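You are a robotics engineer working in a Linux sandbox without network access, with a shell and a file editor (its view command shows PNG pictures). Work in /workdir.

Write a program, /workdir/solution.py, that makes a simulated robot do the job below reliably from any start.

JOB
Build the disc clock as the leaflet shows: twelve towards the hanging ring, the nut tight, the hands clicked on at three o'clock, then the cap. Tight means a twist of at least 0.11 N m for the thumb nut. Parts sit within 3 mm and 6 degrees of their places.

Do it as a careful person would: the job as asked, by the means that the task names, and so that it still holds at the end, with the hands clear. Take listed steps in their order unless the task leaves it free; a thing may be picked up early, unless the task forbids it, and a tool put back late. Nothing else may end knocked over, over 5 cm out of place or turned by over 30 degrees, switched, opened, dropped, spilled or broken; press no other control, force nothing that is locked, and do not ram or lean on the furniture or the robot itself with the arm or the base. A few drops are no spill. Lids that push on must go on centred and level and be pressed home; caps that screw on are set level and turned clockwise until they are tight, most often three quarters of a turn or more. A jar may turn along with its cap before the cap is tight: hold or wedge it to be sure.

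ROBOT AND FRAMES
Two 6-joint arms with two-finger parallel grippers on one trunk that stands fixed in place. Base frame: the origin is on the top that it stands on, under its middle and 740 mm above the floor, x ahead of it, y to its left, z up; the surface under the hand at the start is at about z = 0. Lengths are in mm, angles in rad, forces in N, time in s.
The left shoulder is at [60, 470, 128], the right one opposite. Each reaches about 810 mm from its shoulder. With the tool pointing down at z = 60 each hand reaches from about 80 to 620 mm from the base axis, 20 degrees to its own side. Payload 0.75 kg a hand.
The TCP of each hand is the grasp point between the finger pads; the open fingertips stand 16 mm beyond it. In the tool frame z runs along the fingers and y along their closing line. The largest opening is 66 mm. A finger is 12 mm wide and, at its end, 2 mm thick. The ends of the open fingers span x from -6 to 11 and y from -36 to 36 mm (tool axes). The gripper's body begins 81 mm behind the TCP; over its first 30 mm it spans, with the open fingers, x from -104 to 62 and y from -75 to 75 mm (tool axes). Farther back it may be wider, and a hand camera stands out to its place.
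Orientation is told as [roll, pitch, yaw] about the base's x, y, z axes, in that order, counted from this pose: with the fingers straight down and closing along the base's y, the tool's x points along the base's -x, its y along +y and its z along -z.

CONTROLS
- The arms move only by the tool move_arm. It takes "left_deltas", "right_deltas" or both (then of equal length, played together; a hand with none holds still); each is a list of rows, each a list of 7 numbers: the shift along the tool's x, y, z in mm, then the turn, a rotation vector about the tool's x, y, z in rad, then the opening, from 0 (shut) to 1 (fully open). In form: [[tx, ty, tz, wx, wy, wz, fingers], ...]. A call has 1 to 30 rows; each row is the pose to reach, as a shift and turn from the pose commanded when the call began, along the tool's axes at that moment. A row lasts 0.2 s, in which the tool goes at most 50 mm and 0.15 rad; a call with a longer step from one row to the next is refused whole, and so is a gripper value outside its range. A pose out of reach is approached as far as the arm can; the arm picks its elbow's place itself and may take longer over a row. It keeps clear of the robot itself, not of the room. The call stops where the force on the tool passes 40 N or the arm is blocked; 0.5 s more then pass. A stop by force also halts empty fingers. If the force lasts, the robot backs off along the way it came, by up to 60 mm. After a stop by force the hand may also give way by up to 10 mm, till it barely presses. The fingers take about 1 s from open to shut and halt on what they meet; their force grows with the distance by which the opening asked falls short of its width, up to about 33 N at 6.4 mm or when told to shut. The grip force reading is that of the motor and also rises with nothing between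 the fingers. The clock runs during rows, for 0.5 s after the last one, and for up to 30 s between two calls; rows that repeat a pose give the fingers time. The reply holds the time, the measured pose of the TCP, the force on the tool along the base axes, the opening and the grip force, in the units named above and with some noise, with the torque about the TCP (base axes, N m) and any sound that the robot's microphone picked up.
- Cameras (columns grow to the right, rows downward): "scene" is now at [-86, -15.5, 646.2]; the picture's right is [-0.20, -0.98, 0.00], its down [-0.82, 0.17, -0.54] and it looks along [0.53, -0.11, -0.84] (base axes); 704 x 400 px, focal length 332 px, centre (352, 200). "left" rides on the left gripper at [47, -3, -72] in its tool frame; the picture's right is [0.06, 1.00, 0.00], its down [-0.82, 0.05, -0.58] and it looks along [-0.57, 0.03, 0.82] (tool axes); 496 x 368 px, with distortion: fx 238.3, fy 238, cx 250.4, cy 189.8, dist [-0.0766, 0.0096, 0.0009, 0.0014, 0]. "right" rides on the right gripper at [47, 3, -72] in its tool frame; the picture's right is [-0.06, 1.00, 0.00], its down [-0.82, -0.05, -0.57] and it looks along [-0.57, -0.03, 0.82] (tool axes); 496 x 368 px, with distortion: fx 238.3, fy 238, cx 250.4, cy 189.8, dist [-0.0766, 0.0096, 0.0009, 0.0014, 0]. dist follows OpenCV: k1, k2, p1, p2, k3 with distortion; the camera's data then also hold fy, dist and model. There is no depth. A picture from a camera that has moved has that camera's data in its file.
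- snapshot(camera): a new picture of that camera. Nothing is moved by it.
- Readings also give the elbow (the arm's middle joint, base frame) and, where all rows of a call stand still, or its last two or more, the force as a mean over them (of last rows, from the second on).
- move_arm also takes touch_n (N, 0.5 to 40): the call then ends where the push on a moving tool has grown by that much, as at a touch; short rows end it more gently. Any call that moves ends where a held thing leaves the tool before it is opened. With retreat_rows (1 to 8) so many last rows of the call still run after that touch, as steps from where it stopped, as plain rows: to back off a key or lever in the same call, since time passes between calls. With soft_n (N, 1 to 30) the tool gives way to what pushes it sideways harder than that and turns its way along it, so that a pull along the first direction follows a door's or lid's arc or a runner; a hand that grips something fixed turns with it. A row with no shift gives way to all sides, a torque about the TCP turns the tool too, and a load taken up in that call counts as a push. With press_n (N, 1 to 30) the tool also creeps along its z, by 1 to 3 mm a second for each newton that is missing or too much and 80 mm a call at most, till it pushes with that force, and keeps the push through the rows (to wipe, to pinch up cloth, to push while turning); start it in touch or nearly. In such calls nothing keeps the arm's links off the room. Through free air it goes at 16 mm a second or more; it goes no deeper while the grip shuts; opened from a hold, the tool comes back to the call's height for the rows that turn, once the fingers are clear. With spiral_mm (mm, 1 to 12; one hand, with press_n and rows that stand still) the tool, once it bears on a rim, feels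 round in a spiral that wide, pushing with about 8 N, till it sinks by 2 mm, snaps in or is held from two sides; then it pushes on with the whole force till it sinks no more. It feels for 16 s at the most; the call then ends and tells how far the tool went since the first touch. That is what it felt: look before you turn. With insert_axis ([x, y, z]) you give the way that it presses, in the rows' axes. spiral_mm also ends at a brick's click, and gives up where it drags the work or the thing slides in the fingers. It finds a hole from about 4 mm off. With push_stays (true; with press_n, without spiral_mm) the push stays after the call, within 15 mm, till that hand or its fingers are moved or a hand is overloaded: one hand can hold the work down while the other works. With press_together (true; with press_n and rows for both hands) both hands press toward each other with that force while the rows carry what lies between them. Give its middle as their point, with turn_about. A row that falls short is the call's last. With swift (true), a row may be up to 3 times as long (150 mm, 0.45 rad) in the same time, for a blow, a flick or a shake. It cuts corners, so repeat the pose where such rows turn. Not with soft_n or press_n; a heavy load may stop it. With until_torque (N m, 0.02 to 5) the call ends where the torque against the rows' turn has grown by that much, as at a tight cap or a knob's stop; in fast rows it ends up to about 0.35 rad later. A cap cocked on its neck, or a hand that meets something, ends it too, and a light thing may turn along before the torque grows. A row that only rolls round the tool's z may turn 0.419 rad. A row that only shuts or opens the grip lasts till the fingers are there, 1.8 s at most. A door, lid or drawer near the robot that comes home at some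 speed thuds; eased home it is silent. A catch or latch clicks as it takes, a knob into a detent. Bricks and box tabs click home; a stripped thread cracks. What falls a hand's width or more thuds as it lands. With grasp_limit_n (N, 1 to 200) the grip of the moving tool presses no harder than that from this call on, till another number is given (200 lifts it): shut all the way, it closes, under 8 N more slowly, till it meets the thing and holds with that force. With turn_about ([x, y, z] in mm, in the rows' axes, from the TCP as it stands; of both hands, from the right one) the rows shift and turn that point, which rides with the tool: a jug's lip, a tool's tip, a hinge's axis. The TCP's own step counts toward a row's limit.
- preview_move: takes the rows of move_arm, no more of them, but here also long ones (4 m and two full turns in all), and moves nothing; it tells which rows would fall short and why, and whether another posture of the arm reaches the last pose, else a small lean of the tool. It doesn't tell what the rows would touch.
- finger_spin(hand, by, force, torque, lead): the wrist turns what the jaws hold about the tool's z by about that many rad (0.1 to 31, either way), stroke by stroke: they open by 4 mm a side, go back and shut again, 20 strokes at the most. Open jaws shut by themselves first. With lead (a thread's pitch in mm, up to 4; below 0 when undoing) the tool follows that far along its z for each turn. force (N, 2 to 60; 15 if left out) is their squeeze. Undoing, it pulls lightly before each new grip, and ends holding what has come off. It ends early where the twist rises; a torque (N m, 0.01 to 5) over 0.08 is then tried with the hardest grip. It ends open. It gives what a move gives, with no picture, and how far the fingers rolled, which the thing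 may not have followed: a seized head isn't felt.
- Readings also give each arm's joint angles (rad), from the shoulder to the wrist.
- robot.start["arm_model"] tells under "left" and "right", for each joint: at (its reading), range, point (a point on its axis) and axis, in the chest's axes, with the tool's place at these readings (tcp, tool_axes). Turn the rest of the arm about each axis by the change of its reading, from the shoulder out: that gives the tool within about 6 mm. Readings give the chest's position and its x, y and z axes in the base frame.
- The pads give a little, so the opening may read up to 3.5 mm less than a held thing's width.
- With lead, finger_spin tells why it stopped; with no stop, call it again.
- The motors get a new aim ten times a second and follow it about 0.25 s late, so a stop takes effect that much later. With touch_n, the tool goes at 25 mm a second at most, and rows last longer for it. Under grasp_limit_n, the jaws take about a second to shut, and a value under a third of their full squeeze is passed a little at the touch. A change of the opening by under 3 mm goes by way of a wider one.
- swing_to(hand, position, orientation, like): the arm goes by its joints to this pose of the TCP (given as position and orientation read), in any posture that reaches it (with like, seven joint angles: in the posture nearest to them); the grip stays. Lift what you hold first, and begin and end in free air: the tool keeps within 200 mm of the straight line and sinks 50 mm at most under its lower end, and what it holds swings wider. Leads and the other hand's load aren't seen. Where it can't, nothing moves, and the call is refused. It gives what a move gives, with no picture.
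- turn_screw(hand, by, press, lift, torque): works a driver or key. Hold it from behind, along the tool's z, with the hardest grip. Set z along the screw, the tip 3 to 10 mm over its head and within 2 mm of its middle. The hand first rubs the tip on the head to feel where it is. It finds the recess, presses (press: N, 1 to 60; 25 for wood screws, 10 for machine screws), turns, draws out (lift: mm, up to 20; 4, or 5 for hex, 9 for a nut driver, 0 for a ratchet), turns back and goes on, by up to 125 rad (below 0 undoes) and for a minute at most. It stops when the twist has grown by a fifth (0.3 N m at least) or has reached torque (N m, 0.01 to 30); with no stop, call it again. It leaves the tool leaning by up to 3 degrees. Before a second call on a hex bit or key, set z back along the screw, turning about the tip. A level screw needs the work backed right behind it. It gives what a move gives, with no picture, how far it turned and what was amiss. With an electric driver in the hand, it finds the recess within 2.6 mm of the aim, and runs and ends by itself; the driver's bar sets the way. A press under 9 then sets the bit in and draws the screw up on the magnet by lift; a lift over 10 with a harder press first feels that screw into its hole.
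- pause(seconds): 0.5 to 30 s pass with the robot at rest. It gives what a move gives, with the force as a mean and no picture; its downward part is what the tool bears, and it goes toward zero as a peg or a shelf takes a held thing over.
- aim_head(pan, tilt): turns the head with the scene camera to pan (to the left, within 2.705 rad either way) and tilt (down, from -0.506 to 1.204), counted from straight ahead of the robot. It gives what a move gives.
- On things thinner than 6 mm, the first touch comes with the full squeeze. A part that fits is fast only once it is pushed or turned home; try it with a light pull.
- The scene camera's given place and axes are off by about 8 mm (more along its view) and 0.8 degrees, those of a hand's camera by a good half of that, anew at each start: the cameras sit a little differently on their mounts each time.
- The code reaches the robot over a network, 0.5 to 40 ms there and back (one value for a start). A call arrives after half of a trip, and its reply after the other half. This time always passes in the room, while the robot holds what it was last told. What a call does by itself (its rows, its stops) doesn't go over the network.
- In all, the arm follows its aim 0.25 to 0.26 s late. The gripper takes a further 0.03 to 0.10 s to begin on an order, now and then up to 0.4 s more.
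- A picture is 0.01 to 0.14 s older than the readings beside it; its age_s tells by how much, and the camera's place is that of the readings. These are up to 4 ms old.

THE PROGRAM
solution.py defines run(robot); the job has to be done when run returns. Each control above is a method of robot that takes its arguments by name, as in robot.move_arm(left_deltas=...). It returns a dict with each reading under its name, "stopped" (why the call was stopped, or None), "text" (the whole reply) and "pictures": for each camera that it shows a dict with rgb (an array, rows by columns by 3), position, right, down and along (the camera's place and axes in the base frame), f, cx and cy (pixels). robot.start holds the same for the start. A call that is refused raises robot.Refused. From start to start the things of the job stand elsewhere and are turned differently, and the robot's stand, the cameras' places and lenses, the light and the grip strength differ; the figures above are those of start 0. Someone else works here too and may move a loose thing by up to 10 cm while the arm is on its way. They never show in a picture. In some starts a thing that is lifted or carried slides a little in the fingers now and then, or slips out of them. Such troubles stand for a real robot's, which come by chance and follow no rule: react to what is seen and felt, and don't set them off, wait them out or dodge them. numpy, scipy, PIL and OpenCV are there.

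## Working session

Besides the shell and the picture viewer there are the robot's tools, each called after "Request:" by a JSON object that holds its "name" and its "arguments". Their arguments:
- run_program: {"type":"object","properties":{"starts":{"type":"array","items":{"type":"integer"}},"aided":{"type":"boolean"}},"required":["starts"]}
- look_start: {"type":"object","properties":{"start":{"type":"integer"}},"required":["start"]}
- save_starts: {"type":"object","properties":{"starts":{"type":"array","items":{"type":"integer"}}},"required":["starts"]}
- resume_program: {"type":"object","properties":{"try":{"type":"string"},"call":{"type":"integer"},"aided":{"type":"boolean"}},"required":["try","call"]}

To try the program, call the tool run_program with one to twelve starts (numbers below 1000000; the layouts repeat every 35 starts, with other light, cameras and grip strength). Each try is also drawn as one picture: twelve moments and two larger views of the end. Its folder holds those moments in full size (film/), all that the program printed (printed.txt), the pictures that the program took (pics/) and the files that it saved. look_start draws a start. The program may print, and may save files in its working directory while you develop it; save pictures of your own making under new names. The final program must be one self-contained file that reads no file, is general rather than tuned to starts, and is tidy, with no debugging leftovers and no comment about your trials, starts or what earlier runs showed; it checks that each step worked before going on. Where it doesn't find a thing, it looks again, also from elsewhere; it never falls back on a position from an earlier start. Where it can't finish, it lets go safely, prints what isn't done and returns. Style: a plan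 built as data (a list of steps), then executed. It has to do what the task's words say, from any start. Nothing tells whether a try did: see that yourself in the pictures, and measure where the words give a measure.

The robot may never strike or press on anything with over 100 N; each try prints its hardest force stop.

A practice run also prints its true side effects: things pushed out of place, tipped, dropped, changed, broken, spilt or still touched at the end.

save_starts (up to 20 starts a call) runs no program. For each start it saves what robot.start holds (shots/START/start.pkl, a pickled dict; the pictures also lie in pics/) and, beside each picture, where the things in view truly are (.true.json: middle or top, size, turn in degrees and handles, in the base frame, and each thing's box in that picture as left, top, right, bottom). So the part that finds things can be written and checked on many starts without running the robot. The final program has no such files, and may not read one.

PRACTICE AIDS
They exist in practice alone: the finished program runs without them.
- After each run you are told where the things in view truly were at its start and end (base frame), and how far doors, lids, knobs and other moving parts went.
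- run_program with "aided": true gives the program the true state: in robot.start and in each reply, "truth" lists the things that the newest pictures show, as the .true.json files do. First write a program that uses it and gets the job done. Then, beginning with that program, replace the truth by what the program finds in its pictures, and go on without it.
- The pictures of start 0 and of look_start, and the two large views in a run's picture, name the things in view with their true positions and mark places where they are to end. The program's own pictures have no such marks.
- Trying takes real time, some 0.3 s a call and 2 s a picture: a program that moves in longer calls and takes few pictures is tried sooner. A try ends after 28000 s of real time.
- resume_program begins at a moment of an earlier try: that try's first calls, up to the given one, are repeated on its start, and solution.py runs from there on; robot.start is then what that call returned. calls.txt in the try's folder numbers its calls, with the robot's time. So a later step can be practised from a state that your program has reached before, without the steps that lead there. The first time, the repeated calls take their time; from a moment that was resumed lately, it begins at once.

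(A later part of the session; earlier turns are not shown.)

```bash
cd /workdir && cat src/f_room.py src/g_scout.py src/i_plan.py
```

```text
# ---------------------------------------------------------------- the room

TABLE = (-40, -560), (480, 420)      # the lowest and the highest x and y at which things are looked for
FAR_SIDE = (250, -300), (560, 300)   # the same for the leaflet
SIDE_LIMIT = 545.0                   # farther to the left, an upper arm that leans back may meet the wall
UPPER_ARM = 300.0
LEAFLET_FOOT, LEAFLET_HALF, LEAFLET_TOP = 96.0, 210.0, 265.0
RING = np.array([81.0, 0.0, 0.0])
HAND_POINTS = np.array([[x, side * y, z] for side in (-1, 1) for x, y, z in (
    (3, 36, 16), (5, 58, -30), (-20, 75, -81), (20, 75, -81), (42, 42, -81), (62, 12, -81), (62, 12, -125),
    (-45, 45, -81), (-75, 15, -81), (-104, 12, -81), (-104, 30, -81), (-104, 30, -125))], float)
RAIL_POINTS = HAND_POINTS[np.abs(HAND_POINTS[:, 1]) == 75]


def leaflet_cue():
    """The front of the tent card: its foot and the lower parts of its two sides."""
    rise = np.arange(20, 160, 30.0)
    back = LEAFLET_FOOT * (rise / LEAFLET_TOP - 1)
    points = [(-LEAFLET_FOOT, y) for y in np.linspace(-200, 200, 14)] + [
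        (x, side * LEAFLET_HALF) for side in (-1, 1) for x in back]
    normals = [(-1, 0)] * 14 + [(0, side) for side in (-1, 1) for _ in back]
    return Cue((np.array(points), np.array(normals)), np.r_[np.zeros(14), rise, rise], (5, 7), brightness, 0.12)


def ring_cue():
    """The outer side of the hanging ring, which stands clear of the plaque."""
    points, normals = circle(10, 14, RING[:2])
    outer = normals[:, 0] > 0.2
    return Cue((points[outer], normals[outer]), 8, (0, 7), yellowness, 0.25)


PROBES = {
    "plaque": Probe([Cue(square(PLAQUE_HALF, 22, 18), 12, (8, 10), purpleness, 0.12)], 4.0, np.pi / 2),
    "board": Probe([Cue(square(BOARD_HALF, 5, 25), 6, (8, 8), warmth, 0.15)], 4.0, np.pi / 2),
    "leaflet": Probe([leaflet_cue()], 3.0),
    "ring": Probe([ring_cue()], 2.0),
}


class Room:
    """What is known of the table: where its fixtures are, what is built and what is in the way."""

    def __init__(self, link, survey):
        self.link, self.survey = link, survey
        self.head = self.leaflet = None
        self.built = set()
        self.skew = 0.0              # by which the hands are turned to suit the dial as it has come to lie

    @property
    def plaque(self):
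        return self.survey.place("plaque")

    def seat(self, part):
        """The part's frame in the finished clock."""
        return self.plaque @ level_frame(UP * part.seat, part.direction + self.skew * (part.seat > NUT.seat))

    def glance(self, pan=0.0, tilt=1.12):
        """A picture of the head camera, with the leaflet and what is printed on it hidden."""
        if self.head != (pan, tilt):
            self.link.call("aim_head", pan=pan, tilt=tilt)
            self.survey.loosen("scene", np.repeat([3.0, 0.3 * DEG], 3))
            self.head = pan, tilt
        picture = Picture("scene", self.link.snapshot("scene"))
        self.survey.register(picture)
        if self.leaflet is None:
            (score, place), = PROBES["leaflet"].search(picture, FAR_SIDE, 0, yaws=np.arange(-0.3, 0.31, 0.03))
            self.leaflet = place if score > 0.62 else None
        self.hide_leaflet(picture)
        return picture

    def hide_leaflet(self, picture):
        if self.leaflet is not None:
            along, up = (grid.ravel() for grid in np.meshgrid(np.linspace(-1, 1, 22), np.linspace(0, 1, 14)))
            face = np.c_[LEAFLET_FOOT * (up - 1), LEAFLET_HALF * along, LEAFLET_TOP * up]
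            picture.hide_body(placed(self.leaflet, face))

    def hide_work(self, picture):
        """Hides the dial or the movement, once it is on the plaque."""
        if self.built:
            radius, height = (DIAL_RADIUS, DIAL_FACE) if DIAL in self.built else (MOVEMENT.radius + 4, SPACER.seat)
            picture.hide_body(placed(self.plaque, at_height(circle(radius, 24)[0], height)))

    def find_landmark(self, name, picture):
        """Looks for plaque or board all over the picture. Of the ways round, the nearest to the known one is taken."""
        (score, place), = PROBES[name].search(picture, TABLE, 0)
        if score > 0.6:
            before = heading(self.survey.place(name))
            nearest = before + wrapped(heading(place) - before, np.pi / 2)
            self.survey.reset(name, level_frame(place[:3, 3], nearest), 15, 4 * DEG)
        return score > 0.6

    def ring_scores(self, picture):
        return np.array([PROBES["ring"].score(picture, turned(self.plaque, k * np.pi / 2)) for k in range(4)])

    def ground(self, points):
        """The height of what lies under the points."""
        def within(name, half):
            return np.abs(placed(inverse(self.survey.place(name)), points)[..., :2]).max(-1) < half
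        height = np.maximum(within("board", BOARD_HALF) * BOARD_TOP, within("plaque", PLAQUE_HALF) * PLAQUE_TOP)
        if DIAL in self.built:
            return np.where(apart(points, self.plaque[:3, 3]) < DIAL_RADIUS, DIAL_FACE, height)
        if MOVEMENT in self.built:
            return np.where(within("plaque", MOVEMENT.width / 2), MOVEMENT.seat + MOVEMENT.height, height)
        return height

    def may_lie(self, points):
        """Where a loose part can be, as against things that look like one."""
        taken = [((0, 0, 0), 60), (placed(self.plaque, RING), 13)]
        taken += [(chain.shoulder, 105) for chain in self.survey.chains.values()]
        if self.built:
            taken.append((self.plaque[:3, 3], 14 if SPACER in self.built else 30))
        if DIAL in self.built:
            taken += [(stud, 10) for stud in placed(self.seat(DIAL), STUDS)]
        return np.all([apart(points, np.array(spot)) > radius for spot, radius in taken], axis=0)

    def resting(self, part, place):
        """The ways in which the part can lie at about this place: flat, on its stand or against the board's edge."""
        spot, yaw = place[:3, 3] * [1, 1, 0], heading(place)
        around = spot + at_height(circle(5, 8)[0], 0)
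        heights = set(self.ground(around).tolist())
        ways = [level_frame(spot + height * UP, yaw) @ frame(UP * part.radius * droop, turn((0, droop, 0)))
                for height in heights for droop in {0, part.droop}]
        if part.rest and (part is DIAL or BOARD_TOP in heights):
            ways.append(level_frame(spot + part.rest * UP, yaw))
        board = self.survey.place("board")
        own = placed(inverse(board), spot)
        beyond = own - np.clip(own, 5 - BOARD_HALF, BOARD_HALF - 5)
        if 0 < length(beyond) < part.radius + 8 and part is not DIAL:
            axis, tilt = np.cross(UP, board[:3, :3] @ unit(beyond)), 0.3
            for _ in range(4):
                tilt = np.arctan2(BOARD_TOP, max(length(beyond) - 7, 0) + part.radius * np.cos(tilt))
            ways += [nudged(level_frame(spot, yaw), np.r_[UP * part.radius * np.sin(angle), axis * angle])
                     for angle in tilt * np.array([0.7, 0.85, 1, 1.2])]
        return ways

    def gaps(self, arm, joints):
        """The room that the hand leaves to the head's pole, its own base and the leaflet, and the elbow to the wall."""
        tool, shoulder = self.survey.tool(arm.side, joints), arm.chain.shoulder
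        points, rail = placed(tool, HAND_POINTS), placed(tool, RAIL_POINTS)
        base = min(apart(points, shoulder).min() - 60, np.maximum(apart(rail, shoulder) - 100, rail[:, 2] - 160).min())
        leaflet = np.inf
        if self.leaflet is not None:
            x, y, z = placed(inverse(self.leaflet), points).T
            front = unit([LEAFLET_TOP, LEAFLET_FOOT]) @ [-x - LEAFLET_FOOT, z]
            leaflet = np.max([front, np.abs(y) - LEAFLET_HALF, z - LEAFLET_TOP], axis=0).min()
        elbow = shoulder[1] + UPPER_ARM * np.sin(joints[1]) * np.sin(joints[0]) * np.sign(arm.chain.axes[0, 2])
        return np.array([apart(points, np.zeros(2)).min() - 28, base, min(leaflet, 99), SIDE_LIMIT - elbow])

    def headroom(self, tool):
        """How far the gripper's body stays above the clock, the things on the board and the table."""
        points = placed(tool, HAND_POINTS[HAND_POINTS[:, 2] < -50])
        on_board = np.abs(placed(inverse(self.survey.place("board")), points)[:, :2]).max(1) < BOARD_HALF + 10
        clock = np.interp(apart(points, self.plaque[:3, 3]), [30, 45, 80, 90, 115, 125], [80, 50, 50, 20, 20, 0])
        return (points[:, 2] - np.maximum(clock, 24 * on_board)).min()

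    def strain(self, arm, goal, roll=0.0):
        """How awkward it is for the arm to stand at goal, if its wrist should be at about this roll."""
        joints = arm.posture(goal)
        if joints is None:
            return np.inf
        *hand, elbow = np.maximum(30 - self.gaps(arm, joints), 0)
        twist = abs(joints[5] - roll) + 30 * max(0, abs(joints[5]) - 2.75) + 15 * max(0, abs(joints[3]) - 0.9)
        return 0.05 * max(hand) ** 2 + 0.3 * elbow + twist


# ---------------------------------------------------------------- looking about

CARRY = 114.0                        # the height of the TCP at which hand and load pass over everything
PARK = {"left": tool_frame((280, 380, 220), 0), "right": tool_frame((280, -330, 220), 0)}
OPEN_SPACE = {"left": (230, 230, CARRY), "right": (230, -210, CARRY)}
HEAD_POSES = [(0.0, 1.12), (-0.45, 1.0), (0.45, 1.0), (0.0, 0.85)]


class Scout:
    """Takes the hands about the table and finds things on it."""

    def __init__(self, robot):
        link = self.link = Link(robot)
        self.survey = Survey(robot.start)
        self.room = Room(link, self.survey)
        self.arms = {side: Arm(link, self.survey, side) for side in PARK}
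        self.ring_votes = np.zeros(4)
        self.first_glance = None
        self.laid = {}               # where parts have just left the hand
        self.last_spots = {}         # where parts were last known to be

    def travel(self, arm, goal):
        """Up, across and down to goal, by the first way that has room enough."""
        start, end, room = arm.tool, arm.reach(goal), self.room
        towards = unit((goal - start)[:3, 3] * [1, 1, 0])
        detour = [arm.frame_at(OPEN_SPACE[arm.side], joints[5]) for joints in (arm.joints, end)]
        arc = [raised(self.survey.tool(arm.side, joints), CARRY) for joints in np.linspace(arm.joints, end, 6)[1:-1]]
        wanted = np.minimum(np.minimum(room.gaps(arm, arm.joints), room.gaps(arm, end)) - 2, 15)
        best = -np.inf, None
        for slant, between in ((0, []), (0, detour), (60, []), (60, detour), (0, arc)):
            rise = [raised(start, min(CARRY, start[2, 3] + 16)), raised(shifted(start, slant * towards), CARRY)]
            postures = [arm.joints]
            try:
                for corner in rise * int(start[2, 3] < CARRY - 4) + between + [raised(goal, CARRY), goal]:
                    step = difference(self.survey.tool(arm.side, postures[-1]), corner)
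                    if length(step[:3]) + 50 * length(step[3:]) > 1:
                        postures += arm.line(corner, 16.0 if corner is goal else 26.0, postures[-1])
                        postures.append(postures[-1])
            except Trouble:
                continue
            spare = min((room.gaps(arm, joints) - wanted).min() for joints in postures)
            if spare > best[0]:
                best = spare, postures
            if spare >= 0:
                break
        if best[1] is None:
            raise Trouble(f"there is no way for the {arm.side} hand to {goal[:3, 3].round()}")
        arm.follow(best[1], hold=3)

    def park(self, arm):
        if apart(arm.tool[:3, 3], PARK[arm.side][:3, 3]) > 20 or arm.tool[2, 3] < 180:
            self.travel(arm, PARK[arm.side])

    def use(self, side):
        """The arm of this side, with the other one out of its way."""
        self.park(self.arms["left" if side == "right" else "right"])
        return self.arms[side]

    def approach(self, arm, spot, height, roll=0.0, back=0.0):
        """Goes to a comfortable place from which the hand's camera sees spot."""
        def tool(each, more):
            return arm.frame_at(spot * [1, 1, 0] + height * UP, each) @ frame((back + more, 0, 0))

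        choices = [(tool(each, more), penalty) for each in np.arange(-2.5, 2.6, 0.25)
                   for more, penalty in ((0, 0), (25, 2), (-25, 3), (-50, 8))]
        self.travel(arm, min(choices, key=lambda choice: self.room.strain(arm, choice[0], roll) + choice[1])[0])

    def view(self, arm, spot, height, roll=0.0, back=0.0):
        self.approach(arm, spot, height, roll, back)
        return self.look(arm)

    def look(self, arm):
        """A picture of the hand's camera, placed by the landmarks."""
        picture = arm.look()
        clear = picture.clear.copy()
        if arm.load:
            picture.hide_body(placed(picture.tool @ arm.held, at_height(circle(arm.load.radius + 2, 24)[0], 0)))
        self.room.hide_work(picture)
        if self.survey.sight_landmarks(picture):
            self.glance()
            self.survey.sight_landmarks(picture)
        picture.clear = clear
        return picture

    def glance(self, pose=HEAD_POSES[0]):
        """A picture of the head camera. Plaque and board are found anew if they are not where they were."""
        picture = self.room.glance(*pose)
        for arm in self.arms.values():
            picture.hide_body(placed(arm.tool, HAND_POINTS))
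        lost = (set(LANDMARKS) - self.survey.known).union(self.survey.sight_landmarks(picture))
        if [name for name in sorted(lost) if self.room.find_landmark(name, picture)]:
            self.survey.sight_landmarks(picture)
        return picture

    def take_bearings(self):
        for arm in self.arms.values():
            arm.opening = FULL_OPENING
            self.travel(arm, PARK[arm.side])
        for pose in HEAD_POSES:
            self.first_glance = self.glance(pose)
            if self.survey.known == set(LANDMARKS) and self.room.leaflet is not None:
                break
        if self.survey.known != set(LANDMARKS):
            raise Trouble("the plaque or the parts board is not to be seen")

    def calibrate(self, side, views):
        """Shows the landmarks to a hand's camera. Each view names one, a height and a roll of the wrist."""
        arm, sightings = self.use(side), 0
        arm.opening = FULL_OPENING
        for name, height, roll in views:
            self.approach(arm, self.survey.place(name)[:3, 3], height, roll, back=35)
            if side not in self.survey.mounted:
                self.survey.measure_fingers(Picture(side, self.link.snapshot(side), arm.width))
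            picture = self.look(arm)
            sightings += name in picture.landmarks
            if "plaque" in picture.landmarks:
                self.ring_votes = np.maximum(self.ring_votes, self.room.ring_scores(picture))
        if side not in self.survey.mounted or sightings < len(views) - 1:
            raise Trouble(f"the {side} hand's camera could not be matched with the table")

    def find_ring(self):
        """Turns the plaque's frame so that its x axis points to the hanging ring."""
        arm = self.use("right")
        for k in range(5):
            second, first = np.sort(self.ring_votes)[-2:]
            if first > max(0.5, second + 0.25):
                self.survey.x[self.survey.index["plaque"][2]] += self.ring_votes.argmax() * np.pi / 2
                return
            if k < 4:
                picture = self.view(arm, placed(turned(self.room.plaque, k * np.pi / 2), RING), CARRY, back=20)
                self.ring_votes[k] = self.room.ring_scores(picture)[k]
        raise Trouble("the hanging ring is not to be seen")

    def candidates(self, arm, part, allowed):
        """Where the part may be: where it left the hand, then what pictures from more and more places suggest."""
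        def search(picture, area, height, count, least):
            found = part.probe.search(picture, area, height, allowed, count=count)
            return [place for score, place in found if score > least]

        def on_table(picture, count, least):
            self.room.hide_leaflet(picture)
            self.room.hide_work(picture)
            return search(picture, TABLE, part.rest or BOARD_TOP / 2, count, least)

        if part in self.laid:
            last = self.laid.pop(part)
            yield last
            yield from on_table(self.view(arm, last[:3, 3], 140, back=20), 2, 0.45)
        if part not in self.last_spots:
            self.last_spots[part] = self.survey.place("board")[:3, 3]
            self.survey.register(self.first_glance)
            yield from on_table(self.first_glance, 1, 0.5)
        self.park(arm)
        yield from on_table(self.glance(), 3, 0.42)
        board, plaque = self.survey.place("board")[:3, 3], self.room.plaque[:3, 3]
        yield from search(self.view(arm, plaque, 140, back=20), (plaque[:2] - 80, plaque[:2] + 80),
                          self.room.ground(placed(self.room.plaque, RING / 2)), 3, 0.45)
        spots = {"right": [board, board + [0, -130, 0], board + [-120, 0, 0], board + [130, -80, 0]],
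                 "left": [plaque + [0, 150, 0], plaque + [120, 250, 0]]}
        for spot in spots[arm.side]:
            yield from on_table(self.view(arm, spot, 150, back=20), 3, 0.35)
        self.park(arm)
        for pose in HEAD_POSES[1:]:
            yield from on_table(self.glance(pose), 3, 0.35)

    def find(self, arm, part):
        """Returns the part's frame and the close picture that shows it. A spot is looked at from two sides at most."""
        def looks(points):
            return sum(apart(points, spot) < 15 for spot in refuted)

        def allowed(points):
            free = self.room.may_lie(points) | (part is DIAL)
            return free & arm.serves(points) & (looks(points) < 2)

        arm.opening, refuted = FULL_OPENING, []
        for rough in self.candidates(arm, part, allowed):
            spot = rough[:3, 3]
            picture = self.view(arm, spot, max(100, self.room.ground(spot) + 90, 60 + 1.3 * part.radius),
                                roll=2.0 * looks(spot), back=part.radius // 30 * 8)
            (score, near), = part.probe.search(picture, (spot[:2] - 30, spot[:2] + 30), spot[2], allowed)
            for start in [near] * (score > 0.35) + [rough]:
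                place = self.locate(part, picture, start, 12)
                if place is not None and (part is not DIAL or part.probe.score(picture, place) > 0.62):
                    self.last_spots[part] = place[:3, 3]
                    return place, picture
            refuted.append(spot)
        raise Trouble(f"the {part.name} is not to be found")

    def locate(self, part, picture, rough, spread, seen=False):
        """The part's frame in a close picture, if it is about at rough, turned by up to spread degrees.

        Each way in which it can lie is tried; if it was seen before, also just as it is in rough.
        """
        turns = np.arange(-spread, spread + 1, 3) * DEG if part.period else [0]
        ray, fits = placed(rough, UP * part.height / 2) - picture.camera[:3, 3], []
        for way in self.room.resting(part, rough) + [rough] * seen:
            way = shifted(way, ray * [1, 1, 0] * (way - rough)[2, 3] / ray[2])
            tilt = 0.02 if lean(way) < 0.1 else 0.04
            fit = part.shape.fit(picture, picture.camera, [turned(way, angle) for angle in turns], (14, 14),
                                 [2, 2, 1, tilt, tilt, 0.05], tries=2)
            fits.append((fit.merit + 0.04 * (0 < part.rest == way[2, 3]), fit))
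        if part is DIAL and max(fit.quality for _, fit in fits) < 0.7:
            slants = [np.r_[0, 0, 15 - rough[2, 3], 0.25 * bearing(angle)] for angle in np.arange(8) * np.pi / 4]
            for slant in slants + [np.eye(6)[2] * (height - rough[2, 3]) for height in (8, 20)]:
                way = nudged(level_frame(rough[:3, 3] + ray * [1, 1, 0] * slant[2] / ray[2], heading(rough)), slant)
                fit = part.shape.fit(picture, picture.camera, [turned(way, angle) for angle in turns], (14, 14),
                                     [4, 4, 6, 0.1, 0.1, 0.08], reaches=(8, 6, 4, 2, 2))
                fits.append((fit.merit, fit))
        fit = max(fits, key=lambda each: each[0])[1]
        colours = part.probe.score(picture, fit.frame)
        return fit.frame if fit.quality > 0.55 and colours > 0 and fit.quality + colours / 2 > 0.8 else None

    def fallen_ways(self, part, picture, hub, yaws):
        """Score and frame of a fallen hand whose hub shows at about this spot, by its ground and its quarter turns."""
        eye, ways = picture.camera[:3, 3], {}
        for height in (0, BOARD_TOP, part.rest, PLAQUE_TOP, DIAL_FACE):
            ground = eye + (hub - eye) * (height + 6 - eye[2]) / (hub - eye)[2] - 6 * UP
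            below, turns = (BOARD_TOP, [0]) if height == part.rest else (height, range(4))
            if self.room.may_lie(ground) and below in self.room.ground(ground + at_height(circle(7, 8)[0], 0)):
                ways.update({(height, k): part.fallen.fit(picture, ground, k, yaws) for k in turns})
        return ways

    def find_fallen(self, arm, part):
        """Looks about where a hand of the clock was last. Returns its frame, whichever way it lies, or None."""
        arm.opening, last = FULL_OPENING, self.last_spots[part]
        for k, spot in enumerate([last, *(last + at_height(circle(70, 4)[0], 0))]):
            if not arm.serves(spot):
                continue
            picture, found = self.view(arm, spot, 125, roll=(-1) ** k * min(k, 1.5), back=15), [(0, None)]
            self.room.hide_leaflet(picture)
            for score, rough in part.fallen.hub.search(picture, (spot[:2] - 70, spot[:2] + 70),
                                                       self.room.ground(spot), self.room.may_lie, count=8):
                if score > 0.3:
                    found += self.fallen_ways(part, picture, rough[:3, 3] + 6 * UP, np.arange(0, 360, 3) * DEG).values()
            score, rough = max(found, key=lambda way: way[0])
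            place = self.study_fallen(arm, part, rough) if score > 0.7 else None
            if place is not None:
                self.last_spots[part] = place[:3, 3]
                return place
        return None

    def study_fallen(self, arm, part, place):
        """Looks across and along the blade, which together tell how a fallen hand lies. Returns its frame, or None."""
        totals = {}
        for sides in ((-90, 90), (0, 180)):
            hub = placed(place, UP * part.height / 2)
            tools = [raised(level_frame(hub, heading(place)) @ grip(45, side, along=-8), 85) for side in sides]
            self.travel(arm, min(tools, key=lambda tool: self.room.strain(arm, tool)))
            ways = self.fallen_ways(part, self.look(arm), hub, heading(place) + np.arange(-14, 15, 2) * DEG)
            totals = {key: totals.get(key, 0) + score for key, (score, _) in ways.items()}
            score, place = ways.get(max(totals, key=totals.get, default=None), (0, None))
            if score < 0.5:
                return None
        return place

    def inspect(self, arm, part):
        """Looks at the clock from above. Returns the part's frame if it shows there, and the picture."""
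        arm.opening = FULL_OPENING
        picture = self.view(arm, self.room.plaque[:3, 3], CARRY, roll=arm.joints[5], back=15)
        if "plaque" not in picture.landmarks:
            raise Trouble("the plaque does not show under the hand")
        seat = self.room.seat(part)
        guesses = [turned(seat, angle * DEG) for angle in (range(-18, 19, 3) if part.period else [0])]
        if part.radius > 30:
            fit = part.shape.fit(picture, picture.camera, guesses, (7, 7), [2, 2, 1, 0.05, 0.05, 0.05])
        else:
            guesses = [shifted(guess, lift * UP) for guess in guesses
                       for lift in np.arange(0, SPINDLE_TIP + 1 - part.seat, 1.5)]
            fit = part.shape.fit(picture, picture.camera, guesses, (2, 2), [0.7, 0.7, 1.5, 0.03, 0.03, 0.05], tries=3)
        signs = zip([fit.quality, *part.probe.scores(picture, fit.frame)], part.proof)
        return (fit.frame if all(sign > least for sign, least in signs) else None), picture


# ---------------------------------------------------------------- the plan

ATTEMPTS = 6
LEFT_VIEWS = [("plaque", 170, 0), ("plaque", 120, 1.5), ("plaque", 120, -1.5)]
RIGHT_VIEWS = [("board", 190, 0), ("board", 130, 1.5), ("plaque", 120, 1.2), ("plaque", 120, -1.2)]
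PLAN = [
    ("find the plaque and the parts board", Builder.take_bearings, ()),
    ("calibrate the left arm", Builder.calibrate, ("left", LEFT_VIEWS)),
    ("bring the plaque within reach", Builder.draw_plaque_near, ()),
    ("calibrate the right arm", Builder.calibrate, ("right", RIGHT_VIEWS)),
    ("find the hanging ring", Builder.find_ring, ()),
    ("press the movement into the plaque", Builder.mount, (MOVEMENT,)),
    ("put the spacer on", Builder.mount, (SPACER,)),
    ("lay the dial on, twelve towards the ring", Builder.mount, (DIAL,)),
    ("centre the dial on the spacer", Builder.seat_dial, ()),
    ("put the washer on", Builder.mount, (WASHER,)),
    ("start the nut on its thread", Builder.mount, (NUT, Builder.turn_nut)),
    ("see that the dial still lies right", Builder.seat_dial, (NUT.hand,)),
    ("screw the nut tight", Builder.tighten_nut, ()),
    ("see that the dial has stayed straight", Builder.keep_dial_straight, ()),
    ("click the hour hand on at three", Builder.mount, (HOUR_HAND,)),
    ("click the minute hand on at twelve", Builder.mount, (MINUTE_HAND,)),
    ("press the cap on", Builder.mount, (CAP,)),
    ("take the hands clear", Builder.clear_hands, ()),
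]


def perform(builder, action, arguments):
    """Does a step, and begins it anew after trouble. Returns the last trouble if it does not work out."""
    trouble = None
    for _ in range(ATTEMPTS):
        try:
            if trouble:
                builder.recover()
            action(builder, *arguments)
            return None
        except Trouble as error:
            trouble = error
    return trouble


def run(robot):
    builder = Builder(robot)
    for number, (_, action, arguments) in enumerate(PLAN):
        trouble = perform(builder, action, arguments)
        if trouble:
            perform(builder, Builder.recover, ())
            perform(builder, Builder.clear_hands, ())
            print(f"Gave up: {trouble}.")
            print("Not done: " + "; ".join(name for name, *_ in PLAN[number:-1]) + ".")
            return
    print("; ".join(["The clock is built"] + builder.doubts) + ".")
```

```bash
cd /workdir && cat src/d_arm.py src/e_parts.py; cat ex8.py; cat tt5.py
```

```text
# ---------------------------------------------------------------- arms

FULL_OPENING, FULL_SQUEEZE = 66.0, 200
PLAY = np.array([0.3, 0.7, 0.45, 0.15, 0.15, 0.25]) * DEG   # how far a joint trails its aim by friction
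STIFFNESS = np.array([43, 265, 227, 10, 37, 10.4]) * 1e3    # N mm per rad
DETOUR = np.array([1.0, -1.5, -1.5, 1.5, 1.5, 0.0]) * DEG   # where a repeatable approach starts from
SHOULDER, WRIST = np.eye(6)[[1, 5]]


class Link:
    """The robot's controls. It counts the snaps of fits that are made and the pops of those that come undone."""

    def __init__(self, robot):
        self.robot, self.start = robot, robot.start
        self.snaps = self.pops = 0

    def call(self, control, **arguments):
        try:
            reply = getattr(self.robot, control)(**arguments)
        except self.robot.Refused as refusal:
            raise Trouble(f"{control} was refused ({refusal})") from refusal
        heard = str(reply.get("heard"))
        self.snaps += heard.count("snap")
        self.pops += heard.count("pop")
        return reply

    def snapshot(self, camera):
        return self.call("snapshot", camera=camera)["pictures"][camera]


class Arm:
    """Moves one arm to frames in the room, allowing for its sag and its friction.

    joints is the posture that the motors read; aim is the posture that they are taken to be told,
    and lead is the share of it that makes up for friction.
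    load is the part that the hand carries, if any, held is its frame in the tool's and span its width in the fingers.
    """

    def __init__(self, link, survey, side):
        self.link, self.survey, self.side = link, survey, side
        self.chain = survey.chains[side]
        self.opening, self.load, self.held, self.span = FULL_OPENING, None, None, None
        self.read(link.start)
        self.aim, self.lead = self.at_ease(), np.zeros(6)

    def read(self, reply):
        side = self.side
        self.joints = self.chain.solve(read_tool(reply, side), np.array(reply[side + "_joint angles"])[JOINTS])
        self.width = reply[side + "_gripper_width"]
        self.push_back = reply.get(side + "_mean force", reply[side + "_ft_force"])[2]

    @property
    def tool(self):
        return self.survey.tool(self.side, self.joints)

    def levers(self, joints):
        """How the TCP shifts with each joint."""
        return self.chain.jacobian(joints)[1][:3]

    def sag(self, joints):
        return np.r_[0, self.levers(joints)[2, 1:3] * [1.15 / 500, 0.2 / 300], 0, 0, 0] * DEG

    def at_ease(self):
        """The aim at which the arm rests where it is."""
        return self.joints + self.sag(self.joints)

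    def serves(self, points):
        """Which spots are within reach, on the side of the arm's base where the work is."""
        away = points - self.chain.shoulder
        inwards = np.arctan2(-np.sign(self.chain.shoulder[1]) * away[..., 1], away[..., 0])
        return (apart(points, self.chain.shoulder) < 590) & (inwards > -0.45) & (inwards < 2.1)

    def posture(self, goal):
        """The readings at which the tool is at goal, or None if it is out of reach."""
        away = goal[:3, 3] - self.chain.shoulder
        waist = np.arctan2(away[1], away[0])
        sense = np.sign(self.chain.axes[0, 2])
        near = np.array([sense * waist, 0, 1.6, 0, 1.6, sense * wrapped(waist - tool_yaw(goal))])
        joints = self.survey.joints_for(self.side, goal, near)
        joints[5] = wrapped(joints[5])
        inside = np.all((joints > self.chain.limits[:, 0] + 0.05) & (joints < self.chain.limits[:, 1] - 0.05))
        return joints if inside and length((self.survey.tool(self.side, joints) - goal)[:3, 3]) < 0.5 else None

    def reach(self, goal, above=0.0):
        """The posture for goal, lifted by the shoulder alone, which follows short steps best."""
        joints = self.posture(goal)
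        if joints is None:
            raise Trouble(f"the {self.side} hand cannot reach {goal[:3, 3].round()}")
        return joints + SHOULDER * above / self.levers(joints)[2, 1]

    def frame_at(self, position, roll):
        """The tool pointing down at position, with the wrist at about this roll."""
        away = np.subtract(position, self.chain.shoulder)
        return tool_frame(position, np.arctan2(away[1], away[0]) - roll * np.sign(self.chain.axes[0, 2]))

    def play(self, rows, aim, **options):
        """One call of move_arm, which should end at aim. Returns why it stopped, or None."""
        rows = [[*map(float, row), self.opening / FULL_OPENING] for row in rows]
        reply = self.link.call("move_arm", **{self.side + "_deltas": rows}, **options)
        self.read(reply)
        stopped = reply["stopped"] or next((value for key, value in reply.items() if "out of reach" in key), None)
        self.aim, self.lead = (self.at_ease(), np.zeros(6)) if stopped else (aim, self.lead)
        return stopped

    def send(self, aims, **options):
        origin = inverse(self.chain.forward(self.aim))
        steps = [origin @ self.chain.forward(aim) for aim in aims]
        return self.play([[*step[:3, 3], *turn_vector(step[:3, :3])] for step in steps], aims[-1], **options)

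    def follow(self, postures, hold=2, trust=0.6):
        """Leads the joints through postures. trust is how far the outcome corrects the believed aim."""
        before, aims = self.joints, [self.aim]
        moved = np.abs(np.array(postures) - before).max(0) > 0.5 * DEG
        for joints in postures:
            self.lead = np.clip(self.lead + 3 * (joints - before), -PLAY, PLAY)
            last, aim = aims[-1], joints + self.sag(joints) + self.lead
            step = difference(self.chain.forward(last), self.chain.forward(aim))
            count = int(max(length(step[:3]) / 45, length(step[3:]) / 0.14)) + 1
            aims += [last + (aim - last) * (k + 1) / count for k in range(count)]
            before = joints
        aims = aims[1:] + aims[-1:] * hold
        for first in range(0, len(aims), 30):
            stopped = self.send(aims[first:first + 30])
            if stopped:
                raise Trouble(f"the {self.side} arm was stopped ({stopped})")
        self.aim = self.aim + trust * moved * (self.joints - postures[-1])

    def line(self, goal, step, joints):
        """Postures that take the tool straight from joints to goal, by about step mm a row."""
        start, change = self.survey.tool(self.side, joints)[:3, 3], self.reach(goal) - joints
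        turning = max(abs(change[0] - change[5]) + length(change[3:5]) / 2, abs(change[0]))
        count = int(max(length(goal[:3, 3] - start) / step, turning / 0.11)) + 1
        postures = []
        for share in np.arange(1, count + 1) / count:
            near = joints + share * change
            between = frame(start + share * (goal[:3, 3] - start), self.survey.tool(self.side, near)[:3, :3])
            postures.append(self.survey.joints_for(self.side, between, near))
        return postures

    def go(self, goal, step):
        """A short, straight move, which may touch something."""
        self.follow(self.line(goal, step, self.joints), trust=0)

    def land(self, end, point, tolerance, tries):
        """Comes to a posture from the same side again and again, till point on the tool is on its spot.

        Then all joints but the shoulder are eased, so that they stay where they are.
        """
        spot = placed(self.survey.tool(self.side, end), point)
        for attempt in range(tries):
            self.follow([end + DETOUR * share for share in (0.6, 1, 1, 0.75, 0.5, 0.25, 0)], 2, 1 / (attempt + 1.5))
            if apart(placed(self.tool, point), spot) < tolerance:
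                break
        self.lead = self.lead * SHOULDER
        self.glide(np.where(SHOULDER, self.aim, self.at_ease()))

    def glide(self, aim, rows=1):
        return self.send([self.aim + (aim - self.aim) * min(1, (k + 1) / rows) for k in range(rows + 2)])

    def creep(self, change, rows=1):
        """Asks for this change of posture, whatever the joints have done so far."""
        before, self.lead = self.lead, np.clip(self.lead + 1.5 * change, -PLAY, PLAY)
        return self.glide(self.aim + change + self.lead - before, rows)

    def come_down(self, goal, height):
        """Lands this high over goal and then comes down to it, without overshooting."""
        hover = self.reach(goal @ frame((0, 0, -height)))
        self.land(hover, FINGER_END * UP, 1.0, 3)
        self.creep(self.reach(goal, above=3.0) - hover, int(height / 4))
        for _ in range(4):
            rest = (self.tool - goal)[2, 3]
            if rest < 0.8 or self.push_back > 5:
                break
            self.creep(self.reach(goal) - self.reach(goal, above=min(rest, 3.0)))
        self.push(0)

    def push(self, force):
        """Sets the aims so that the tool, where it stands, presses down with this force. 0 lets the arm rest."""
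        give = -force * self.levers(self.joints)[2] / STIFFNESS
        self.lead = np.clip(give, -PLAY, PLAY)
        return self.glide(self.at_ease() + give + self.lead, 3)

    def wiggle(self, error, size):
        """Scans with forearm and wrist round where the tool would be without error, till it sinks. The push stays."""
        levers = self.levers(self.joints)[:2, 3:5]
        middle = self.joints[3:5] - np.linalg.solve(levers, error[:2])
        swing = size * np.array([2, 1]) / np.linalg.norm(levers, axis=0) + 0.3 * DEG
        aims, self.lead[3:5] = np.tile(self.aim, (30, 1)), 0
        aims[:, 3:5] = middle + swing * np.sin(np.outer(np.minimum(np.arange(1, 31) / 28, 1), [2, 9]) * np.pi)
        height, snaps = self.tool[2, 3], self.link.snaps
        for stretch in np.split(aims, 5):
            self.send(list(stretch))
            if self.tool[2, 3] < height - 1.5 or self.link.snaps > snaps:
                self.glide(np.r_[self.aim[:3], self.joints[3:5], self.aim[5]])
                return

    def roll(self, angle, step=0.4, **options):
        """Turns the wrist alone, clockwise as seen from above. Returns why it stopped, or None."""
        count = int(abs(angle) / step) + 1
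        rows = [[0, 0, 0, 0, 0, angle * min(1, (k + 1) / count)] for k in range(count + 2)]
        return self.play(rows, self.aim - WRIST * angle * np.sign(self.chain.axes[5, 2]), **options)

    def grip(self, opening, squeeze=FULL_SQUEEZE):
        self.opening = float(min(opening, FULL_OPENING))
        self.send([self.aim] * 3, grasp_limit_n=squeeze)

    def look(self):
        picture = Picture(self.side, self.link.snapshot(self.side), self.width)
        self.survey.register(picture, self.joints)
        return picture


# ---------------------------------------------------------------- the parts

PAD_MIDDLE = 3.0                     # where along the tool's x a part is held
SPINDLE_TIP = 73.0
DIAL_RADIUS, DIAL_FACE = 60.0, 38.2
STUDS = [50 * bearing(k * np.pi / 2) for k in range(4)]     # the red one, at twelve, comes first
HOUR_BLADE = [7.5, 25, 36], [2.4, 5, 0]
MINUTE_BLADE = [7.5, 38, 55], [2.3, 3.6, 0]


class FallenHand:
    """A hand of the clock that lies in any way. From face up, it is so many quarters turned about its blade."""

    def __init__(self, outline, bore, quality, contrast):
        self.colour = quality, contrast
        self.hub = Probe([Cue(circle(7.5, 10), 6, (3, 4.5), quality, 0.85 * contrast)], 2.0)
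        self.shape = Shape(Wall(circle(7.45, 28), 0.2, 7.9), Post(7.45, 1.5, 7), Wall(blade(*outline, 1.5), 7.3, 8),
                           Bore(bore, 8))
        self.pitches = [(7.3 / (outline[0][-1] - 7.5), -0.05, -0.3), (0.1, -0.15), (0, -0.3), (0.1, -0.15)]

    def fit(self, picture, ground, quarters, yaws):
        """How well it shows with its hub at about this spot of the ground, and its frame."""
        middle = ground + UP * (7.5 if quarters % 2 else 4)
        guesses = [level_frame(middle, yaw) @ frame((0, 0, 0), turn((0, pitch, 0)) @ turn((quarters * np.pi / 2, 0, 0)))
                   @ frame(-4 * UP) for yaw in yaws for pitch in self.pitches[quarters]]
        matches = self.shape.match(picture, picture.camera, guesses, (14, 14), picture.fall_maps(*self.colour))
        score, guess = max(((total / max(count, 60), guess) for total, count, guess in matches), key=lambda m: m[0])
        fit = self.shape.refine(picture, picture.camera, guess, [1, 1, 1, 0.07, 0.07, 0.03], (3, 2, 2))
        return score + fit.merit / 2, fit.frame


@dataclass(eq=False)
class Part:
    """A part of the clock. Its frame lies in its underside, on its hole, with x along its blade or to twelve."""

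    name: str
    shape: Shape
    probe: Probe
    grips: list                      # frames of the tool in the part's frame
    width: float                     # between the fingers
    radius: float
    height: float
    seat: float                      # the height of its underside in the finished clock
    proof: tuple                     # the least share of its outline and the least scores that show it there
    period: float = 0.0              # the turn after which it is the same again; 0 if it is round
    direction: float = 0.0           # of its x axis, counted from the ring
    entry: float = SPINDLE_TIP       # the height at which it first meets the work
    droop: float = 0.0               # by which it may tip onto its blade when it lies on something flat
    rest: float = 0.0                # the height of the stand on which it may lie
    clicks: bool = False             # whether it snaps into its place
    straddle: float = 0.0            # the opening at which the fingertips can press on its top
    step: float = 2.5                # by which it is lowered
    slack: float = 4.0               # how far above its seat it may seem to be once it is put on
    hand: str = "right"
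    fallen: FallenHand = None        # for a part that must be face up and may not be so after a fall

    @property
    def extent(self):
        return self.probe.extent - 5


def grip(tips, degrees, spot=(0, 0, 0), along=PAD_MIDDLE):
    """The tool over spot, with its fingertips at height tips."""
    return tool_frame(spot + UP * (tips + FINGER_END), degrees * DEG) @ frame((-along, 0, 0))


def pitched(tool, angle):
    """The tool, leant about the line between its fingertips."""
    tips = frame((PAD_MIDDLE, 0, FINGER_END))
    return tool @ tips @ frame((0, 0, 0), turn((0, angle, 0))) @ inverse(tips)


def all_round(tips, along=PAD_MIDDLE):
    return [grip(tips, degrees, along=along) for degrees in range(0, 360, 15)]


def clock_hand(name, outline, bore, quality, contrast, seat, direction):
    return Part(
        name, Shape(Wall(circle(7.45, 28, gap=0.5), 0.3, 8), Wall(blade(*outline, 1.5), 7.3, 8), Bore(bore, 8)),
        Probe([Cue(circle(7.5, 6, gap=0.8), 7, (2.5, 5), quality, contrast),
               Cue(blade(*outline, 6), 8, (2.5, 5), quality, contrast)], 2.0, 2 * np.pi),
        [grip(2.5, degrees) for degrees in (0, 180, -20, 20, 160, 200)], width=15, radius=7.5, height=8,
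        seat=seat, proof=(0.5, 0.3, 0.62), period=2 * np.pi, direction=direction, droop=7.3 / (outline[0][-1] - 7.5),
        rest=17, clicks=True, straddle=9, slack=6, fallen=FallenHand(outline, bore, quality, contrast))


MOVEMENT = Part(
    "movement", Shape(Wall(square(27.75, 3, 3), None, 15), Post(4.0, 22, 38), Post(2.75, 41, 48), Post(1.6, 51, 59),
                      Wall(circle(4, 16), 17, None), Wall(circle(2.75, 14), 39, None), Wall(circle(1.6, 10), 48, 60)),
    Probe([Cue(square(28, 3, 11), 8, (7, 9), darkness, 0.6)], 4.0, np.pi / 2),
    [grip(6.0, degrees) for degrees in range(0, 360, 90)], width=56, radius=34, height=16,
    seat=12, proof=(0.5, 0.62), period=np.pi / 2, entry=PLAQUE_TOP, clicks=True, straddle=34, slack=5)
SPACER = Part(
    "spacer", Shape(Wall(circle(16, 48), 0.8, 8.1), Bore(4.45, 9)),
    Probe([Cue(circle(16, 16), 4, (5, 6), darkness, 0.45)], 2.5),
    all_round(2.0), width=32, radius=16, height=8, seat=29, proof=(0.46,), straddle=20)
DIAL = Part(
    "dial", Shape(Wall(circle(DIAL_RADIUS, 100), 0, 1.2),
                  *[Wall(circle(5.3, 16, stud[:2]), 1.2, 10.5) for stud in STUDS]),
    Probe([Cue(circle(DIAL_RADIUS, 24), 0, (4, 7), darkness, 0.5),
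           Cue(circle(5.3, 8, STUDS[0][:2]), 8, (3, 5), redness, 0.3)], 2.5, 2 * np.pi),
    [grip(3.2, 90 * k + side, stud) for k, stud in enumerate(STUDS) for side in (-90, 90)],
    width=10.6, radius=DIAL_RADIUS, height=11, seat=37, proof=(0.45,), period=2 * np.pi, direction=3.2 * DEG,
    rest=29.5, straddle=50, hand="left")
WASHER = Part(
    "washer", Shape(Wall(circle(12.4, 40), 0.2, 2, yellowness, 0.12), Wall(circle(4.4, 24), 2, 0.3, blueness, 0.12)),
    Probe([Cue(circle(12.5, 12), 2, (3.5, 4.5), yellowness, 0.3)], 2.0),
    all_round(-3.5), width=25, radius=12.5, height=2, seat=DIAL_FACE, proof=(0.35, 0.55), rest=17, step=1.6)
NUT = Part(
    "nut", Shape(Wall(circle(11.75, 40), 9.3, 9.3), Bore(4.25, 9.3)),
    Probe([Cue(circle(12, 12), 8, (3.5, 5), coolness, 0.25), Cue(circle(4, 8), 9, (3.5, 4.5), darkness, 0.4)], 1.5),
    all_round(2.0, along=2.0), width=23.5, radius=12, height=9.3, seat=40.2, proof=(0.6, -0.5), slack=13)
HOUR_HAND = clock_hand("hour hand", HOUR_BLADE, 2.9, paleness, 0.4, seat=51, direction=-np.pi / 2)
MINUTE_HAND = clock_hand("minute hand", MINUTE_BLADE, 1.9, yellowness, 0.25, seat=60, direction=0)
CAP = Part(
    "cap", Shape(Wall(circle(6.45, 100), 0.2, None, red_tinge, 0.15, noise=1.5)),
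    Probe([Cue(circle(6.5, 10), 7, (3, 6), redness, 0.3)], 2.0),
    all_round(3.0), width=13, radius=6.5, height=11.5, seat=69.3, proof=(0.45, 0.5), clicks=True)
"""full logged run in which one clock hand is let fall on its way to the clock"""
import sys; sys.path.insert(0,'/workdir')
import devrun,lib,numpy as np
from lib import *
from devrun import log,G,NAMES
def main(robot,first=0,state=None):
    rng=np.random.default_rng(int(abs(sum(robot.start['right_position'])+sum(robot.start['left_position']))*10))
    victims=[MINUTE_HAND if rng.random()<0.65 else HOUR_HAND]; put=Builder.put_on
    def put_on(b,arm,part):
        if part in victims:
            victims.remove(part); u=rng.uniform(0.1,1.0); spot=arm.tool[:3,3]*(1-u)+u*b.room.plaque[:3,3]
            b.approach(arm,spot,rng.uniform(100,114),arm.joints[5])
            arm.opening=part.width+6; arm.send([arm.aim]*4); arm.grip(0)
            for cam in ('scene',arm.side): b.link.snapshot(cam)
            t=G['spy'].T[NAMES[part.name]]; print(f"let fall {part.name} @{G['spy'].n} u{u:.2f} to {t['centre']} t{t['tilt']}")
            raise Trouble('test drop')
        put(b,arm,part)
    Builder.put_on=put_on
    devrun.main(robot,first,99,state)
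from off import *
import time
P,C=pics('046_start50'); b=state('043_start50',9)
class A(Arm): pass
arm=b.arms['right']
calls=[]
b.travel=lambda arm,g:calls.append(g)
for n,part in ((189,HOUR_HAND),(217,HOUR_HAND)):
    p=P[n]; b.survey.reset('plaque',p.plaque,1,1); b.survey.reset('board',p.board,1,1)
    place=p.fits[-1][1]; print(devrun.fl(place))
    b.view=lambda *a,**k:p; b.look=lambda *a:p
    def seize(arm,part,place,tool,width):
        arm.joints=arm.reach(tool); arm.load,arm.held,arm.span,b.origin=part,inverse(tool)@place,width,place; arm.width=width-1; print('grip',arm.joints,b.room.headroom(tool))
    b.seize=seize
    arm.come_down=lambda g,h:print('release',g[:3,3],arm.reach(g),b.room.headroom(g),devrun.fl(g@arm.held),b.leaning_strain(arm,g))
    arm.grip=lambda *a:None; arm.go=lambda *a:None; arm.push=lambda *a:None
    t=time.time(); b.tip_over(arm,part,place); print(time.time()-t)
```

```bash
cd /workdir && cat off.py && cat pv.py | head -40 && ls runs | tail -15 && python3 pv.py 047_start172:410+047_start153:417+047_start161:465+047_start165:455+047_start143:443+047_start173:426 1 - 1 3 nodots
```

```text
"""offline access to a saved state"""
import pickle,types,numpy as np,devrun,lib
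from lib import *
devrun.log=lambda *a:None; Trouble.__init__=devrun._ti; devrun.G['spy']=types.SimpleNamespace(n=0,T={})
def state(run,k):
    spy=types.SimpleNamespace(start=None,T={},n=0); return devrun.load_state(spy,f'/workdir/runs/{run}/step{k}.pkl')
def pics(run):
    P,C=pickle.load(open(f'/workdir/runs/{run}/log.pkl','rb'))
    for p in P: p.rgb=p.rgb.astype('f4')
    return {p.n:p for p in P},{c[0]:c for c in C}
"""pv.py run n[,n..] [scale] [x0,y0,x1,y1] [gamma] [cols]: logged pictures with their fits"""
import sys,pickle,numpy as np,cv2
from dbg import *
def main(items,sc=2,box=None,gamma=1,cols=2,dots=True):
    ims=[];cache={}
    for run,n in items:
        if run not in cache: cache[run]=pickle.load(open(f'/workdir/runs/{run}/log.pkl','rb'))[0]
        p=[p for p in cache[run] if p.n==n][-1]
        im=show(p,None,sc,None,gamma,mask=False)
        if dots:
            for (f,fr,q),c in zip(p.fits,[(0,255,0),(0,0,255),(255,255,0),(255,0,255)]*3):
                for a in f: cv2.circle(im,tuple(int(v) for v in (a+.5)*sc),1,c,-1)
        if box: im=im[int(box[1]*sc):int(box[3]*sc),int(box[0]*sc):int(box[2]*sc)]
        ims.append(label(im,f'{run} #{n}'))
    tile(ims,cols)
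if __name__=='__main__':
    a=sys.argv; items=[(x.split(':')[0],int(n)) for x in a[1].split('+') for n in x.split(':')[1].split(',')]
    main(items,float(a[2]) if len(a)>2 else 1.5,[int(v) for v in a[3].split(',')] if len(a)>3 and a[3]!='-' else None,float(a[4]) if len(a)>4 else 1,int(a[5]) if len(a)>5 else 2,len(a)<7)
045_start134
045_start135
046_start50
047_start140
047_start143
047_start145
047_start148
047_start150
047_start153
047_start156
047_start161
047_start165
047_start167
047_start172
047_start173
```

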